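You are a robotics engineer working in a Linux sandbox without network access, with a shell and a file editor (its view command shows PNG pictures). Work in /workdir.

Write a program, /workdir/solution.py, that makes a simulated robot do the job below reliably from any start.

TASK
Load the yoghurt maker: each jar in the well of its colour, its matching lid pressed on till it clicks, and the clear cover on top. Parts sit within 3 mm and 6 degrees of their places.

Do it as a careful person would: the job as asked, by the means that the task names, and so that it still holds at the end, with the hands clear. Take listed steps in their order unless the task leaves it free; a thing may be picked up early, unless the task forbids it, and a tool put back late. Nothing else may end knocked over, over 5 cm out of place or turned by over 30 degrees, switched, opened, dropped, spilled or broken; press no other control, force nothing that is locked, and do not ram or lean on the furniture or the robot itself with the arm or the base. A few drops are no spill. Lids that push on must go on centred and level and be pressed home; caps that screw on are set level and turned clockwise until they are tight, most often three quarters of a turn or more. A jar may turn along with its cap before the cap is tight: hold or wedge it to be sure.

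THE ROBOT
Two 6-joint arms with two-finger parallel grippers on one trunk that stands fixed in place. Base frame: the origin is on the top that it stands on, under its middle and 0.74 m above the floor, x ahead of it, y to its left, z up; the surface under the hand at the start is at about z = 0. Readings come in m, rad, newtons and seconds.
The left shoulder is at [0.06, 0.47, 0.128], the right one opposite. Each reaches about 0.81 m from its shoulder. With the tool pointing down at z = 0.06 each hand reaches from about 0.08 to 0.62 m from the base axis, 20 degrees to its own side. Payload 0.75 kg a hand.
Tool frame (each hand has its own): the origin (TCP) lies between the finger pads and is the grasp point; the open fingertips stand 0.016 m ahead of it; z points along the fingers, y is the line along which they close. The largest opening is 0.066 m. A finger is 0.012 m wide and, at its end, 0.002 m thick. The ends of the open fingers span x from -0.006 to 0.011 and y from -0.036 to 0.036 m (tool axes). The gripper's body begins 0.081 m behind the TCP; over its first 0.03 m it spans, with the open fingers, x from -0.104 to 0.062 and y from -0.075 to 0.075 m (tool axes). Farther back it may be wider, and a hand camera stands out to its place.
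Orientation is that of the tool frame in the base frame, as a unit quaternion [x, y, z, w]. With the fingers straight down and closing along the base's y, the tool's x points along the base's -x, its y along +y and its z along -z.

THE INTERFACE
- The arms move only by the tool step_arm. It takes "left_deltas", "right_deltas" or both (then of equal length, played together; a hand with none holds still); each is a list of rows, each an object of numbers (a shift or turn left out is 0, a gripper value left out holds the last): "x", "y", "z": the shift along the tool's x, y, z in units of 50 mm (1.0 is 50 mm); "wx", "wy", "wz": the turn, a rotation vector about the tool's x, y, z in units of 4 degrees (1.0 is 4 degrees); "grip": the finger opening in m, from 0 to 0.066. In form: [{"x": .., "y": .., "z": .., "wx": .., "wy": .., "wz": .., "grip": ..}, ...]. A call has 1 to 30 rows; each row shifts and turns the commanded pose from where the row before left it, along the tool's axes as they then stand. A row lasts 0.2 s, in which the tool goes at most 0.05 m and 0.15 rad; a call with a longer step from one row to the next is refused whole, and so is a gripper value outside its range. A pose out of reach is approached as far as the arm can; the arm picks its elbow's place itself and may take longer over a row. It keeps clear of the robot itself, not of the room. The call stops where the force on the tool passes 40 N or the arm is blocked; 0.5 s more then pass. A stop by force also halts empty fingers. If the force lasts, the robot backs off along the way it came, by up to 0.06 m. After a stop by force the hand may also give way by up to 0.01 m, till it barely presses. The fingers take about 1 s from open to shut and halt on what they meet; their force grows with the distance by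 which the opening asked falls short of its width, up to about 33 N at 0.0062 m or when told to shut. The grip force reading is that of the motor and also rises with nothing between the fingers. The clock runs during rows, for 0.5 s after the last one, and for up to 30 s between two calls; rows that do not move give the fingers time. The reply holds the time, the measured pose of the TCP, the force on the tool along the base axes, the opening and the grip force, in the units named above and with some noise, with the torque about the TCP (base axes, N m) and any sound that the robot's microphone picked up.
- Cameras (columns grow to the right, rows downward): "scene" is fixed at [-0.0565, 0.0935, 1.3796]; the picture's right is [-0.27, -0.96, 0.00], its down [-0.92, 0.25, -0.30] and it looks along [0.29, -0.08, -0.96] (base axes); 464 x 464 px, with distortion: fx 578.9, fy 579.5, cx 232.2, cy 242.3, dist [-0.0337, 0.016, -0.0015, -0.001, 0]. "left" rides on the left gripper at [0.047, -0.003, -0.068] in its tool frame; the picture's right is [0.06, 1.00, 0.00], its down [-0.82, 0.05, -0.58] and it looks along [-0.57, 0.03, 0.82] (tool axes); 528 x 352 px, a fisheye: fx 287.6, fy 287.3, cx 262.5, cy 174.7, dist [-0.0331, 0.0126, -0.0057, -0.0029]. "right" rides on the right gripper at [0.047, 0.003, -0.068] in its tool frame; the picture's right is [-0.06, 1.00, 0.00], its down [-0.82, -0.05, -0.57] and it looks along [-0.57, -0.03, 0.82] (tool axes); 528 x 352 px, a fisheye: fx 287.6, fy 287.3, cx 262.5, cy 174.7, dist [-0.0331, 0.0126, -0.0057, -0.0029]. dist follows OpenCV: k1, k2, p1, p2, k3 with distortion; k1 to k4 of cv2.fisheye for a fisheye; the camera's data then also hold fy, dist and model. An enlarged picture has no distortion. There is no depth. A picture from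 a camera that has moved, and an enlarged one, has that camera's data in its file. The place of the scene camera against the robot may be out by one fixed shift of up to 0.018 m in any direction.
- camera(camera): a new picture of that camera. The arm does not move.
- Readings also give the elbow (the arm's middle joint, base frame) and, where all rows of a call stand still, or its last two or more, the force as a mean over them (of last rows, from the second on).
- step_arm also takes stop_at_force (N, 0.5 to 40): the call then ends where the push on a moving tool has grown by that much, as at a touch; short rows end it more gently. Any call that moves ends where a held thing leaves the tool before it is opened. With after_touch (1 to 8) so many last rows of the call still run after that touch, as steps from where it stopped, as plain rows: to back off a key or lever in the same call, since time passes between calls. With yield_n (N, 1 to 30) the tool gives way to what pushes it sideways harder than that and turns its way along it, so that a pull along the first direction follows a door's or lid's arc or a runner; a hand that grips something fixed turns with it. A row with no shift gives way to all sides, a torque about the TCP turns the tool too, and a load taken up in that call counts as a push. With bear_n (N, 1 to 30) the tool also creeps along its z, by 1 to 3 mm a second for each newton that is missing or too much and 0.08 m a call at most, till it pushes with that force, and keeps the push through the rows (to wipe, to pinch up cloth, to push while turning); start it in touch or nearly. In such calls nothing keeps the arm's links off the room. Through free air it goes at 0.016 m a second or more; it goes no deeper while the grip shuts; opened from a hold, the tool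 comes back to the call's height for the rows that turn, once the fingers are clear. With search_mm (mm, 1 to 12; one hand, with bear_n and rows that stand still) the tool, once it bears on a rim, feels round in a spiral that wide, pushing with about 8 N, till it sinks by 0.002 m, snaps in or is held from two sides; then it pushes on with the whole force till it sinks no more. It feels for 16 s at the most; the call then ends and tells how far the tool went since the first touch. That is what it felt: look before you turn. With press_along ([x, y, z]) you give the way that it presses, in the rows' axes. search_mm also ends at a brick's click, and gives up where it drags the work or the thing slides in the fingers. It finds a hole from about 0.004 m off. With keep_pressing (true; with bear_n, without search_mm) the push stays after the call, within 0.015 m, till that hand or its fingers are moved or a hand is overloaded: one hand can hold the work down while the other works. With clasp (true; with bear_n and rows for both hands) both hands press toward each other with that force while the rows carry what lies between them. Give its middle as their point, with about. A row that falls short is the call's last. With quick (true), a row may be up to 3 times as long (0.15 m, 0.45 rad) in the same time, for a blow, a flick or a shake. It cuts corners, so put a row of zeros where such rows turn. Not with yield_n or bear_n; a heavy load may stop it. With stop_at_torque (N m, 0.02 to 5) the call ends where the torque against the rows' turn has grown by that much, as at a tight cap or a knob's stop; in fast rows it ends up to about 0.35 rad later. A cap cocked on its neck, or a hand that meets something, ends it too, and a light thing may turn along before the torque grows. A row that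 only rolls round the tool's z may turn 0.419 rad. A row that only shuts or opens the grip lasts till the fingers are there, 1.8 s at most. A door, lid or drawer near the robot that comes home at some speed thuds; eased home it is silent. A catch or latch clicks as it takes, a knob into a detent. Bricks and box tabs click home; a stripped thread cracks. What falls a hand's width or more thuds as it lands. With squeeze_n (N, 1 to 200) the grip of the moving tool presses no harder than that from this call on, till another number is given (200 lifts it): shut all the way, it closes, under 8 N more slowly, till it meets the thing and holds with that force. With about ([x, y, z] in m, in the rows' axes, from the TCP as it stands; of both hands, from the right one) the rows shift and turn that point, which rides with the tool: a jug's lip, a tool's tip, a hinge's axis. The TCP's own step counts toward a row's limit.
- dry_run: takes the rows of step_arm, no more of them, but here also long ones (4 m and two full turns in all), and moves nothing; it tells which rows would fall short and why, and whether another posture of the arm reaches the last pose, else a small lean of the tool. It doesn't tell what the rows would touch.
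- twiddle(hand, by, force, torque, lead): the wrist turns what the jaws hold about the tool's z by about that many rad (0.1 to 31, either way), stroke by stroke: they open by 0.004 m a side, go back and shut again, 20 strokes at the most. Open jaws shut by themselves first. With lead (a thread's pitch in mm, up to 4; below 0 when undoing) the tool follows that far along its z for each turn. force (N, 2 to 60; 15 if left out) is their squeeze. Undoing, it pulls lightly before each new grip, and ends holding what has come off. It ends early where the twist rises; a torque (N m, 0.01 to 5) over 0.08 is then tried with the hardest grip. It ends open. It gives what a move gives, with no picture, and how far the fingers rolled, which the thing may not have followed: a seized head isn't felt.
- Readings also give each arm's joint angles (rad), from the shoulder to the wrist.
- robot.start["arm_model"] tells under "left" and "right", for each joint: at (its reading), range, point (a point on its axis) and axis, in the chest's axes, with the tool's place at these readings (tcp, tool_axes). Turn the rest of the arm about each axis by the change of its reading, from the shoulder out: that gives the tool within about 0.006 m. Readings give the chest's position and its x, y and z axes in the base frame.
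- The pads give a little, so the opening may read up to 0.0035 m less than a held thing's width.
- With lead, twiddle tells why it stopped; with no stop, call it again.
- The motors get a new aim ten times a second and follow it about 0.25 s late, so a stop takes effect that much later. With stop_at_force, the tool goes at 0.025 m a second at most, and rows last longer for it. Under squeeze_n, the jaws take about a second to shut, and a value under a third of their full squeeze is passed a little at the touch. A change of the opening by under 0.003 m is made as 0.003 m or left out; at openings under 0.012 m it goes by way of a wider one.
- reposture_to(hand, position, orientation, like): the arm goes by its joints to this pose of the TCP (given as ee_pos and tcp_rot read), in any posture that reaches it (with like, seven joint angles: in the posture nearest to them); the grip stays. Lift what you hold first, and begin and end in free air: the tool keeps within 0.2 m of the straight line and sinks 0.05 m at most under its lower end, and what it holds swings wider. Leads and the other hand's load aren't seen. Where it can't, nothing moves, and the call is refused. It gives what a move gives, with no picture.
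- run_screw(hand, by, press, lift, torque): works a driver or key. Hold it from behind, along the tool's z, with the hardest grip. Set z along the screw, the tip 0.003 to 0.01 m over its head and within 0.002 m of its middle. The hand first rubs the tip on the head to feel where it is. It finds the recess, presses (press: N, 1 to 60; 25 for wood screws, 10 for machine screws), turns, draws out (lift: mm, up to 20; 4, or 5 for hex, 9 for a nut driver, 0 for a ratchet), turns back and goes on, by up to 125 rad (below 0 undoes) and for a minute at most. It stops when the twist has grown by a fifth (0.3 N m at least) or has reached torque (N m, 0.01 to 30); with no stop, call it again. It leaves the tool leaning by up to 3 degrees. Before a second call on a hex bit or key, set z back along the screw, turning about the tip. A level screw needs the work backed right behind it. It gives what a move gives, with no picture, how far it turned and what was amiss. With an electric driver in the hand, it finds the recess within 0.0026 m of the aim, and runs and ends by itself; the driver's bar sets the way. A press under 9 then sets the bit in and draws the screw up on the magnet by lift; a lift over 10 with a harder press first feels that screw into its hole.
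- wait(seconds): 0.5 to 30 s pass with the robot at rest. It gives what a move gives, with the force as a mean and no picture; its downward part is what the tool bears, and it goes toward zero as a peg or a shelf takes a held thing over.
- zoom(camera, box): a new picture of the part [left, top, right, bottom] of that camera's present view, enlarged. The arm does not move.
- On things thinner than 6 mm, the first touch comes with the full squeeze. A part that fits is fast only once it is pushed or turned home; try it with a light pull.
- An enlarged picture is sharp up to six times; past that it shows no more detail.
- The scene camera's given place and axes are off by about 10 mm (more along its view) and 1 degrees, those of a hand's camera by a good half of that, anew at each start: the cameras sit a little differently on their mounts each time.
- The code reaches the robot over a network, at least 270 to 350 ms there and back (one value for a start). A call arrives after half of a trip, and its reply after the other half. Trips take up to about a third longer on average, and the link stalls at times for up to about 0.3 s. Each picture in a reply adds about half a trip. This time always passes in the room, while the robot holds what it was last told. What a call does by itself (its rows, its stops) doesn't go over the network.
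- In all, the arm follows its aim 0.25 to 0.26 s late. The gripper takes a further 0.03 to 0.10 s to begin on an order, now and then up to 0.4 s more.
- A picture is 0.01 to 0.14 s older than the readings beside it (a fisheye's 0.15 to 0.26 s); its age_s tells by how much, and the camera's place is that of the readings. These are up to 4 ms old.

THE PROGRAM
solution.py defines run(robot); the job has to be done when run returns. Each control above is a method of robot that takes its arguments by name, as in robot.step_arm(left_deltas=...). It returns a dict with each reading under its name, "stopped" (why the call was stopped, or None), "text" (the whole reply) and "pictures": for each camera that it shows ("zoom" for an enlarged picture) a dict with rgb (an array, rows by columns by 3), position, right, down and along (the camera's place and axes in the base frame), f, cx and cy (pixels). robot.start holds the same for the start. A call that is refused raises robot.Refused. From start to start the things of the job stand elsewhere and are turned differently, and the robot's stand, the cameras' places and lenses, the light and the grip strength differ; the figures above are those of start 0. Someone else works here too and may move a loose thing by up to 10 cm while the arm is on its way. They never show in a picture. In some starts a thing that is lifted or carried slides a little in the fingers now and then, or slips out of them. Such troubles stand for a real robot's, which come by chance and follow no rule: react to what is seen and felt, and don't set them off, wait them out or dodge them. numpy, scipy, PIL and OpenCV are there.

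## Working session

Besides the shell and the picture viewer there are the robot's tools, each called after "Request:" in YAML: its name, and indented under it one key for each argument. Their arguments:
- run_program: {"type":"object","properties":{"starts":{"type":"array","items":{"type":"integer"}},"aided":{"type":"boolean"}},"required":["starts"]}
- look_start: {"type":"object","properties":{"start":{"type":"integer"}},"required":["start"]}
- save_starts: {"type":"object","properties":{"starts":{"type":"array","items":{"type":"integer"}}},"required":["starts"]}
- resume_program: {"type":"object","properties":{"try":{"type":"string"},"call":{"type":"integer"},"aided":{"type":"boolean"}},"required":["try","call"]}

Start 0 reads:
clock: 0.0
left_ee_pos: [0.4411, 0.3455, 0.2249]
left_tcp_rot: [0.001, 1.0, 0.002, -0.007]
left_force: [0.3, -0.4, -0.1]
left_torque: [0.01, 0.01, 0.0]
left_grip_width: 0.066
left_finger_force: 0.1
left_joint angles: [0.316, 0.152, 0.0, 1.389, 0.002, 1.616, 0.312]
left_elbow: [0.159, 0.438, 0.416]
right_ee_pos: [0.3441, -0.0786, 0.2242]
right_tcp_rot: [-0.003, 1.0, -0.006, -0.005]
right_force: [-0.6, 0.1, 0.1]
right_torque: [0.01, -0.01, -0.01]
right_grip_width: 0.066
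right_finger_force: 0.1
right_joint angles: [0.942, 0.483, 0.0, 0.892, 0.002, 1.782, 0.937]
right_elbow: [0.173, -0.314, 0.3659]
chest position: [-0.0002, -0.0002, 0.1281]
chest axes: [[1.0, 0.0004, 0.0], [-0.0004, 1.0, 0.0], [0.0, 0.0, 1.0]]
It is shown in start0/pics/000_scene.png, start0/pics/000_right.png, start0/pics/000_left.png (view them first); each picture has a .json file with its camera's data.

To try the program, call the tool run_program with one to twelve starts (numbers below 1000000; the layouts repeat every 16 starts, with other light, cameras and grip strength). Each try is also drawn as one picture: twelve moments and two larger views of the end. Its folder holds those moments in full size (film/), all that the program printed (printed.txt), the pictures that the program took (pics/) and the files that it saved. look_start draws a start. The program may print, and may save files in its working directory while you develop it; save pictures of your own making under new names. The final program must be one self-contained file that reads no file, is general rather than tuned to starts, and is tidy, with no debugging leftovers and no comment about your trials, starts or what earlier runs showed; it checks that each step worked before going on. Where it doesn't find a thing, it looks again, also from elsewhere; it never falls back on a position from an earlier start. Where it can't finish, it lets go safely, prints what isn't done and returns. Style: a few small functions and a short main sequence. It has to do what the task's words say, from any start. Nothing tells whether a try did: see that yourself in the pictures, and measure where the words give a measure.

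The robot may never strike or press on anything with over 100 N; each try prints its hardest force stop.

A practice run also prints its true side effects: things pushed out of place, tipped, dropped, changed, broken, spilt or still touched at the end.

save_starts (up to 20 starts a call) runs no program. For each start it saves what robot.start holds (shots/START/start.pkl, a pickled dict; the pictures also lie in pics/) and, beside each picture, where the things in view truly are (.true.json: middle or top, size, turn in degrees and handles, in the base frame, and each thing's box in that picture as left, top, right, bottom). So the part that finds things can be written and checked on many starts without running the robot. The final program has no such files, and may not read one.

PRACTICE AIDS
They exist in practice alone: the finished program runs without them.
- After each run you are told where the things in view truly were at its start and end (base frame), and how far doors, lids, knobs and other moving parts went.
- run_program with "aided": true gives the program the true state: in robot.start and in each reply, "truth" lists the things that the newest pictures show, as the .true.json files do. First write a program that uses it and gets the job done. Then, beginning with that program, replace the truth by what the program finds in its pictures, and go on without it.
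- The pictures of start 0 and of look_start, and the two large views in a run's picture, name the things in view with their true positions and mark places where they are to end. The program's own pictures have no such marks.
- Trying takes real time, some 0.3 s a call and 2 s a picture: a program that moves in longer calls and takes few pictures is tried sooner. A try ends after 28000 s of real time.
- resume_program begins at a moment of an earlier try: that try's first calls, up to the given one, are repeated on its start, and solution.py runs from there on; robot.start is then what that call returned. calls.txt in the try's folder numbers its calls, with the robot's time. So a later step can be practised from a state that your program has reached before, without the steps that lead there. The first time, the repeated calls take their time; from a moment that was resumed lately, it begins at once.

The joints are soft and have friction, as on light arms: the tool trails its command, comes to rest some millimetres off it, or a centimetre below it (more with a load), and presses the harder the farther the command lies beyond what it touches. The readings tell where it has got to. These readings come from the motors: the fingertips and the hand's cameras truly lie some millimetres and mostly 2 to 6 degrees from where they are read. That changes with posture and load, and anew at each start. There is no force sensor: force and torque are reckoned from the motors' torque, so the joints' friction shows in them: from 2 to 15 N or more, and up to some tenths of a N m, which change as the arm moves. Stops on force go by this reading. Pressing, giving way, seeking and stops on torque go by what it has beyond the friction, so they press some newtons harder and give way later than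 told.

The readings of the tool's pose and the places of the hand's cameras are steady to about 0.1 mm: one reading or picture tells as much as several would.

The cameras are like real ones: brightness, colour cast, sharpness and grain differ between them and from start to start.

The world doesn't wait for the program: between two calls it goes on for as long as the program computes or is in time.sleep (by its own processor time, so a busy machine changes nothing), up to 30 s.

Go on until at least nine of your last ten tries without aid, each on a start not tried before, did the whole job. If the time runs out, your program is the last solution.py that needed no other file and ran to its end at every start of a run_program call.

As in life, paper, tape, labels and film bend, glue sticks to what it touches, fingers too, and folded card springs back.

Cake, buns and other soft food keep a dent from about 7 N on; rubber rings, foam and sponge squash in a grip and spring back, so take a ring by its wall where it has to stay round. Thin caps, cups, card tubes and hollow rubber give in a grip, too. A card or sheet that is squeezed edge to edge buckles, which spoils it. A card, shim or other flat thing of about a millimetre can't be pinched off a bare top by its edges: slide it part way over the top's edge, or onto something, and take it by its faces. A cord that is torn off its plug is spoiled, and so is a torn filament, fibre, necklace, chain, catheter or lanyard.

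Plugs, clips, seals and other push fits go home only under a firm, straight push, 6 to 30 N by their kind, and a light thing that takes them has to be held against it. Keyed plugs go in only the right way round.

```bash
cd /workdir; ls -laR . | head -50; cat start0/pics/*.json; nproc; python3 -c "import cv2, scipy, numpy; print(cv2.__version__, scipy.__version__, numpy.__version__)"; pip list 2>/dev/null
```

```text
.:
total 16
drwxr-xr-x  4 agent agent 4096 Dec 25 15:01 .
drwxr-xr-x 22 root  root  4096 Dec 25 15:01 ..
drwxr-xr-x  2 agent agent 4096 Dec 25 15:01 pics
drwxr-xr-x  3 agent agent 4096 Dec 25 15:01 start0

./pics:
total 8
drwxr-xr-x 2 agent agent 4096 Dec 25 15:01 .
drwxr-xr-x 4 agent agent 4096 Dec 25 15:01 ..

./start0:
total 12
drwxr-xr-x 3 agent agent 4096 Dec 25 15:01 .
drwxr-xr-x 4 agent agent 4096 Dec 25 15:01 ..
drwxr-xr-x 2 agent agent 4096 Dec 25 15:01 pics

./start0/pics:
total 872
drwxr-xr-x 2 agent agent   4096 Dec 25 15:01 .
drwxr-xr-x 3 agent agent   4096 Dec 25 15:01 ..
-rw-r--r-- 1 agent agent    275 Jan  1  1970 000_left.json
-rw-r--r-- 1 agent agent 260347 Jan  1  1970 000_left.png
-rw-r--r-- 1 agent agent    277 Jan  1  1970 000_right.json
-rw-r--r-- 1 agent agent 304323 Jan  1  1970 000_right.png
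-rw-r--r-- 1 agent agent    278 Jan  1  1970 000_scene.json
-rw-r--r-- 1 agent agent 299414 Jan  1  1970 000_scene.png
{"position": [0.3944, 0.3426, 0.2949], "right": [-0.0576, 0.9983, 0.0057], "down": [0.8245, 0.0444, 0.5641], "along": [0.5629, 0.0372, -0.8257], "f": 287.6, "cx": 262.5, "cy": 174.7, "fy": 287.3, "dist": [-0.0331, 0.0126, -0.0057, -0.0029], "model": "fisheye", "age_s": 0.18}{"position": [0.2979, -0.0751, 0.2934], "right": [0.0549, 0.9984, -0.0119], "down": [0.823, -0.0386, 0.5667], "along": [0.5654, -0.041, -0.8239], "f": 287.6, "cx": 262.5, "cy": 174.7, "fy": 287.3, "dist": [-0.0331, 0.0126, -0.0057, -0.0029], "model": "fisheye", "age_s": 0.167}{"position": [-0.0565, 0.0935, 1.3796], "right": [-0.2663, -0.9639, 0.0], "down": [-0.9206, 0.2544, -0.2962], "along": [0.2855, -0.0789, -0.9551], "f": 578.9, "cx": 232.2, "cy": 242.3, "fy": 579.5, "dist": [-0.0337, 0.016, -0.0015, -0.001, 0], "model": "radial", "age_s": 0.042}2
4.12.0 1.16.1 2.3.5
```

View /workdir/start0/pics/000_scene.png

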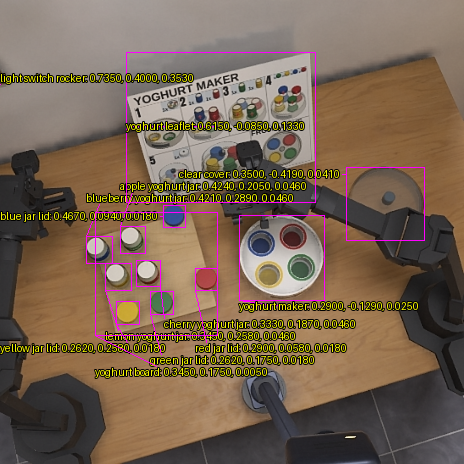

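View /workdir/start0/pics/000_right.png

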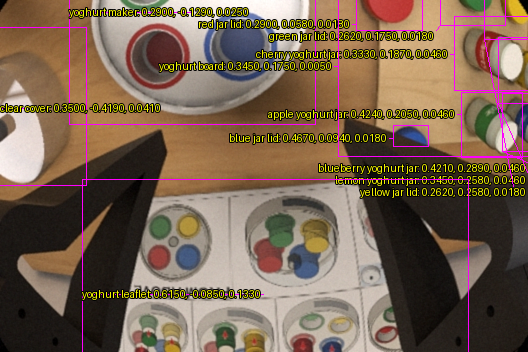

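View /workdir/start0/pics/000_left.png

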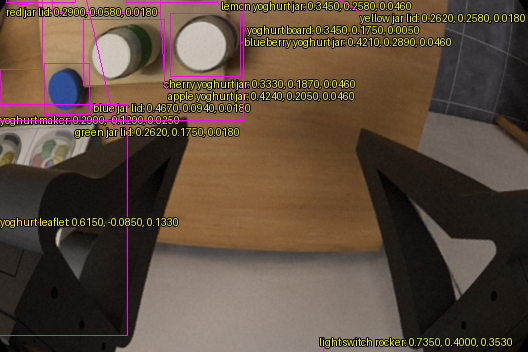

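Request:
save_starts:
  starts: [0,1,2,3,4,5,6,7,8,9,10,11,12,13,14,15]

```text
shots/0: start.pkl, pics/000_scene.true.json, pics/000_right.true.json, pics/000_left.true.json
shots/1: start.pkl, pics/000_scene.true.json, pics/000_right.true.json, pics/000_left.true.json
shots/2: start.pkl, pics/000_scene.true.json, pics/000_right.true.json, pics/000_left.true.json
shots/3: start.pkl, pics/000_scene.true.json, pics/000_right.true.json, pics/000_left.true.json
shots/4: start.pkl, pics/000_scene.true.json, pics/000_right.true.json, pics/000_left.true.json
shots/5: start.pkl, pics/000_scene.true.json, pics/000_right.true.json, pics/000_left.true.json
shots/6: start.pkl, pics/000_scene.true.json, pics/000_right.true.json, pics/000_left.true.json
shots/7: start.pkl, pics/000_scene.true.json, pics/000_right.true.json, pics/000_left.true.json
shots/8: start.pkl, pics/000_scene.true.json, pics/000_right.true.json, pics/000_left.true.json
shots/9: start.pkl, pics/000_scene.true.json, pics/000_right.true.json, pics/000_left.true.json
shots/10: start.pkl, pics/000_scene.true.json, pics/000_right.true.json, pics/000_left.true.json
shots/11: start.pkl, pics/000_scene.true.json, pics/000_right.true.json, pics/000_left.true.json
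shots/12: start.pkl, pics/000_scene.true.json, pics/000_right.true.json, pics/000_left.true.json
shots/13: start.pkl, pics/000_scene.true.json, pics/000_right.true.json, pics/000_left.true.json
shots/14: start.pkl, pics/000_scene.true.json, pics/000_right.true.json, pics/000_left.true.json
shots/15: start.pkl, pics/000_scene.true.json, pics/000_right.true.json, pics/000_left.true.json
```

Request:
look_start:
  start: 1

```text
clock: 0.0
left_ee_pos: [0.2766, 0.2207, 0.312]
left_tcp_rot: [0.001, 1.0, 0.005, -0.004]
left_force: [-0.4, -0.2, -0.4]
left_torque: [-0.01, 0.0, 0.01]
left_grip_width: 0.0659
left_finger_force: 0.0
left_joint angles: [0.855, -0.049, 0.0, 1.346, 0.0, 1.861, 0.852]
left_elbow: [0.089, 0.4361, 0.4311]
right_ee_pos: [0.2863, -0.0399, 0.2575]
right_tcp_rot: [-0.002, 1.0, -0.008, -0.004]
right_force: [1.4, 1.9, 0.8]
right_torque: [-0.05, 0.0, 0.0]
right_grip_width: 0.0659
right_finger_force: 0.1
right_joint angles: [1.087, 0.557, 0.0, 0.653, 0.002, 1.95, 1.082]
right_elbow: [0.157, -0.2849, 0.351]
chest position: [-0.0, 0.0002, 0.1282]
chest axes: [[1.0, 0.0, 0.0], [0.0, 1.0, 0.0], [0.0, 0.0, 1.0]]
pictures: runs/002_start1/pics/000_scene.png, runs/002_start1/pics/000_right.png, runs/002_start1/pics/000_left.png
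```

```bash
cd /workdir; cat shots/0/pics/000_scene.true.json; echo; python3 -c "
import pickle
d=pickle.load(open('shots/0/start.pkl','rb'))
for k,v in d.items():
    if k=='pictures':
        for c,p in v.items(): print(c,{a:(b if a!='rgb' else b.shape) for a,b in p.items()})
    else: print(k,repr(v))
"
python3 -c "
from PIL import Image
W=Image.new('RGB',(464*4,464*4))
for i in range(16):
    W.paste(Image.open(f'shots/{i}/pics/000_scene.png'),((i%4)*464,(i//4)*464))
W.save('pics/all_scene.png')
Image.open('shots/0/pics/000_scene.png').resize((1392,1392),Image.BICUBIC).save('pics/s0.png')
"
```

```text
{"time_s": 0.0, "things": [{"name": "yoghurt maker", "centre": [0.29, -0.129, 0.025], "size": [0.2, 0.2, 0.05], "yaw": -93.0, "tilt": 0, "foot_top_z": [0.0, 0.05], "box": [239, 215, 324, 300]}, {"name": "cherry yoghurt jar", "centre": [0.333, 0.187, 0.046], "size": [0.05, 0.05, 0.072], "yaw": -177.0, "tilt": 0, "foot_top_z": [0.01, 0.082], "box": [136, 260, 160, 286]}, {"name": "blueberry yoghurt jar", "centre": [0.421, 0.289, 0.046], "size": [0.05, 0.05, 0.072], "yaw": 14.0, "tilt": 0, "foot_top_z": [0.01, 0.082], "box": [86, 236, 112, 263]}, {"name": "lemon yoghurt jar", "centre": [0.345, 0.258, 0.046], "size": [0.05, 0.05, 0.072], "yaw": -90.0, "tilt": 0, "foot_top_z": [0.01, 0.082], "box": [105, 263, 131, 290]}, {"name": "apple yoghurt jar", "centre": [0.424, 0.205, 0.046], "size": [0.05, 0.05, 0.072], "yaw": -81.0, "tilt": 0, "foot_top_z": [0.01, 0.082], "box": [120, 226, 145, 253]}, {"name": "clear cover", "centre": [0.35, -0.419, 0.041], "size": [0.184, 0.184, 0.082], "yaw": -4.0, "tilt": 0, "foot_top_z": [0.0, 0.082], "box": [346, 167, 424, 240]}, {"name": "red jar lid", "centre": [0.29, 0.058, 0.018], "size": [0.052, 0.052, 0.016], "yaw": -100.0, "tilt": 0,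 "foot_top_z": [0.01, 0.026], "box": [195, 268, 217, 290]}, {"name": "blue jar lid", "centre": [0.467, 0.094, 0.018], "size": [0.052, 0.052, 0.016], "yaw": -58.0, "tilt": 0, "foot_top_z": [0.01, 0.026], "box": [163, 205, 185, 227]}, {"name": "yellow jar lid", "centre": [0.262, 0.258, 0.018], "size": [0.052, 0.052, 0.016], "yaw": 90.0, "tilt": 0, "foot_top_z": [0.01, 0.026], "box": [116, 301, 139, 324]}, {"name": "green jar lid", "centre": [0.262, 0.175, 0.018], "size": [0.052, 0.052, 0.016], "yaw": 90.0, "tilt": 0, "foot_top_z": [0.01, 0.026], "box": [150, 291, 173, 314]}, {"name": "yoghurt board", "centre": [0.345, 0.175, 0.005], "size": [0.25, 0.25, 0.01], "yaw": -90.0, "tilt": 0, "foot_top_z": [0.0, 0.01], "box": [95, 212, 217, 335]}, {"name": "yoghurt leaflet", "centre": [0.615, -0.085, 0.133], "size": [0.42, 0.193, 0.265], "yaw": -90.0, "tilt": 0, "foot_top_z": [0.0, 0.265], "box": [126, 52, 315, 202]}, {"name": "light switch rocker", "centre": [0.735, 0.4, 0.353], "handles": [[0.731, 0.4, 0.333]], "moves": "turns", "axis": [0.0, -1.0, 0.0], "pivot": [0.736, 0.4, 0.353], "now": -7.0, "shut_open": [-7.0, 7.0], "box": [-11, 73, -3, 88]}]}
stopped None
text 'clock: 0.0\nleft_ee_pos: [0.4411, 0.3455, 0.2249]\nleft_tcp_rot: [0.001, 1.0, 0.002, -0.007]\nleft_force: [0.3, -0.4, -0.1]\nleft_torque: [0.01, 0.01, 0.0]\nleft_grip_width: 0.066\nleft_finger_force: 0.1\nleft_joint angles: [0.316, 0.152, 0.0, 1.389, 0.002, 1.616, 0.312]\nleft_elbow: [0.159, 0.438, 0.416]\nright_ee_pos: [0.3441, -0.0786, 0.2242]\nright_tcp_rot: [-0.003, 1.0, -0.006, -0.005]\nright_force: [-0.6, 0.1, 0.1]\nright_torque: [0.01, -0.01, -0.01]\nright_grip_width: 0.066\nright_finger_force: 0.1\nright_joint angles: [0.942, 0.483, 0.0, 0.892, 0.002, 1.782, 0.937]\nright_elbow: [0.173, -0.314, 0.3659]\nchest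 position: [-0.0002, -0.0002, 0.1281]\nchest axes: [[1.0, 0.0004, 0.0], [-0.0004, 1.0, 0.0], [0.0, 0.0, 1.0]]'
clock 0.0
left_ee_pos [0.4411, 0.3455, 0.2249]
left_tcp_rot [0.001, 1.0, 0.002, -0.007]
left_force [0.3, -0.4, -0.1]
left_torque [0.01, 0.01, 0.0]
left_grip_width 0.066
left_finger_force 0.1
left_joint angles [0.316, 0.152, 0.0, 1.389, 0.002, 1.616, 0.312]
left_elbow [0.159, 0.438, 0.416]
right_ee_pos [0.3441, -0.0786, 0.2242]
right_tcp_rot [-0.003, 1.0, -0.006, -0.005]
right_force [-0.6, 0.1, 0.1]
right_torque [0.01, -0.01, -0.01]
right_grip_width 0.066
right_finger_force 0.1
right_joint angles [0.942, 0.483, 0.0, 0.892, 0.002, 1.782, 0.937]
right_elbow [0.173, -0.314, 0.3659]
chest position [-0.0002, -0.0002, 0.1281]
chest axes [[1.0, 0.0004, 0.0], [-0.0004, 1.0, 0.0], [0.0, 0.0, 1.0]]
scene {'position': array([-0.0565,  0.0935,  1.3796]), 'right': array([-0.2663, -0.9639,  0.    ]), 'down': array([-0.9206,  0.2544, -0.2962]), 'along': array([ 0.2855, -0.0789, -0.9551]), 'f': 578.9, 'cx': 232.2, 'cy': 242.3, 'fy': 579.5, 'dist': array([-0.0337,  0.016 , -0.0015, -0.001 ,  0.    ]), 'model': 'radial', 'age_s': 0.042, 'rgb': (464, 464, 3)}
right {'position': array([ 0.2979, -0.0751,  0.2934]), 'right': array([ 0.0549,  0.9984, -0.0119]), 'down': array([ 0.823 , -0.0386,  0.5667]), 'along': array([ 0.5654, -0.041 , -0.8239]), 'f': 287.6, 'cx': 262.5, 'cy': 174.7, 'fy': 287.3, 'dist': array([-0.0331,  0.0126, -0.0057, -0.0029]), 'model': 'fisheye', 'age_s': 0.167, 'rgb': (352, 528, 3)}
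left {'position': array([0.3944, 0.3426, 0.2949]), 'right': array([-0.0576,  0.9983,  0.0057]), 'down': array([0.8245, 0.0444, 0.5641]), 'along': array([ 0.5629,  0.0372, -0.8257]), 'f': 287.6, 'cx': 262.5, 'cy': 174.7, 'fy': 287.3, 'dist': array([-0.0331,  0.0126, -0.0057, -0.0029]), 'model': 'fisheye', 'age_s': 0.18, 'rgb': (352, 528, 3)}
arm_model {'left': {'at': [0.31538, 0.15115, 0.0, 1.38981, 0.00105, 1.61583, 0.31259], 'range': [[-3.05433, 3.05433], [-1.81514, 1.22173], [0.0, 0.0], [0.03491, 3.10669], [-3.05433, 3.05433], [-1.8326, 2.19911], [-3.05433, 3.05433]], 'point': [[0.06, 0.47, -0.048], [0.06, 0.47, 0.0], [0.06, 0.47, 0.0], [0.1589, 0.4377, 0.2877], [0.3489, 0.3757, 0.2936], [0.444, 0.3447, 0.2966], [0.4424, 0.3451, 0.1919]], 'axis': [[0.0, 0.0, -1.0], [0.3102, 0.9507, 0.0], [0.0, 0.0, 0.0], [0.3102, 0.9507, 0.0], [-0.9502, 0.3101, -0.0299], [0.3103, 0.9506, -0.001], [0.0147, -0.0038, 0.9999]], 'slides': [False, False, False, False, False, False, False], 'tcp': [0.4411, 0.3455, 0.0969], 'tool_axes': [[-0.9999, 0.002, 0.0139], [0.002, 1.0, 0.0037], [-0.0139, 0.0038, -0.9999]]}, 'right': {'at': [0.94248, 0.48415, 0.0, 0.89239, 0.00192, 1.78181, 0.93724], 'range': [[-3.05433, 3.05433], [-1.81514, 1.22173], [0.0, 0.0], [0.03491, 3.10669], [-3.05433, 3.05433], [-1.8326, 2.19911], [-3.05433, 3.05433]], 'point': [[0.06, -0.47, -0.048], [0.06, -0.47, 0.0], [0.06, -0.47, 0.0], [0.1731, -0.3144, 0.2378], [0.2884, -0.1556, 0.2764], [0.3461, -0.0762, 0.2957], [0.3449, -0.0775, 0.191]], 'axis': [[0.0, 0.0, 1.0], [-0.809, 0.5878, 0.0], [0.0, 0.0, 0.0], [-0.809, 0.5878, 0.0], [0.5767, 0.7938, 0.1929], [-0.8092, 0.5875, 0.0019], [-0.0114, -0.0126, -0.9999]], 'slides': [False, False, False, False, False, False, False], 'tcp': [0.3439, -0.0787, 0.096], 'tool_axes': [[-0.9999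, -0.0049, 0.0107], [-0.005, 0.9999, -0.0125], [-0.0106, -0.0126, -0.9999]]}}
```

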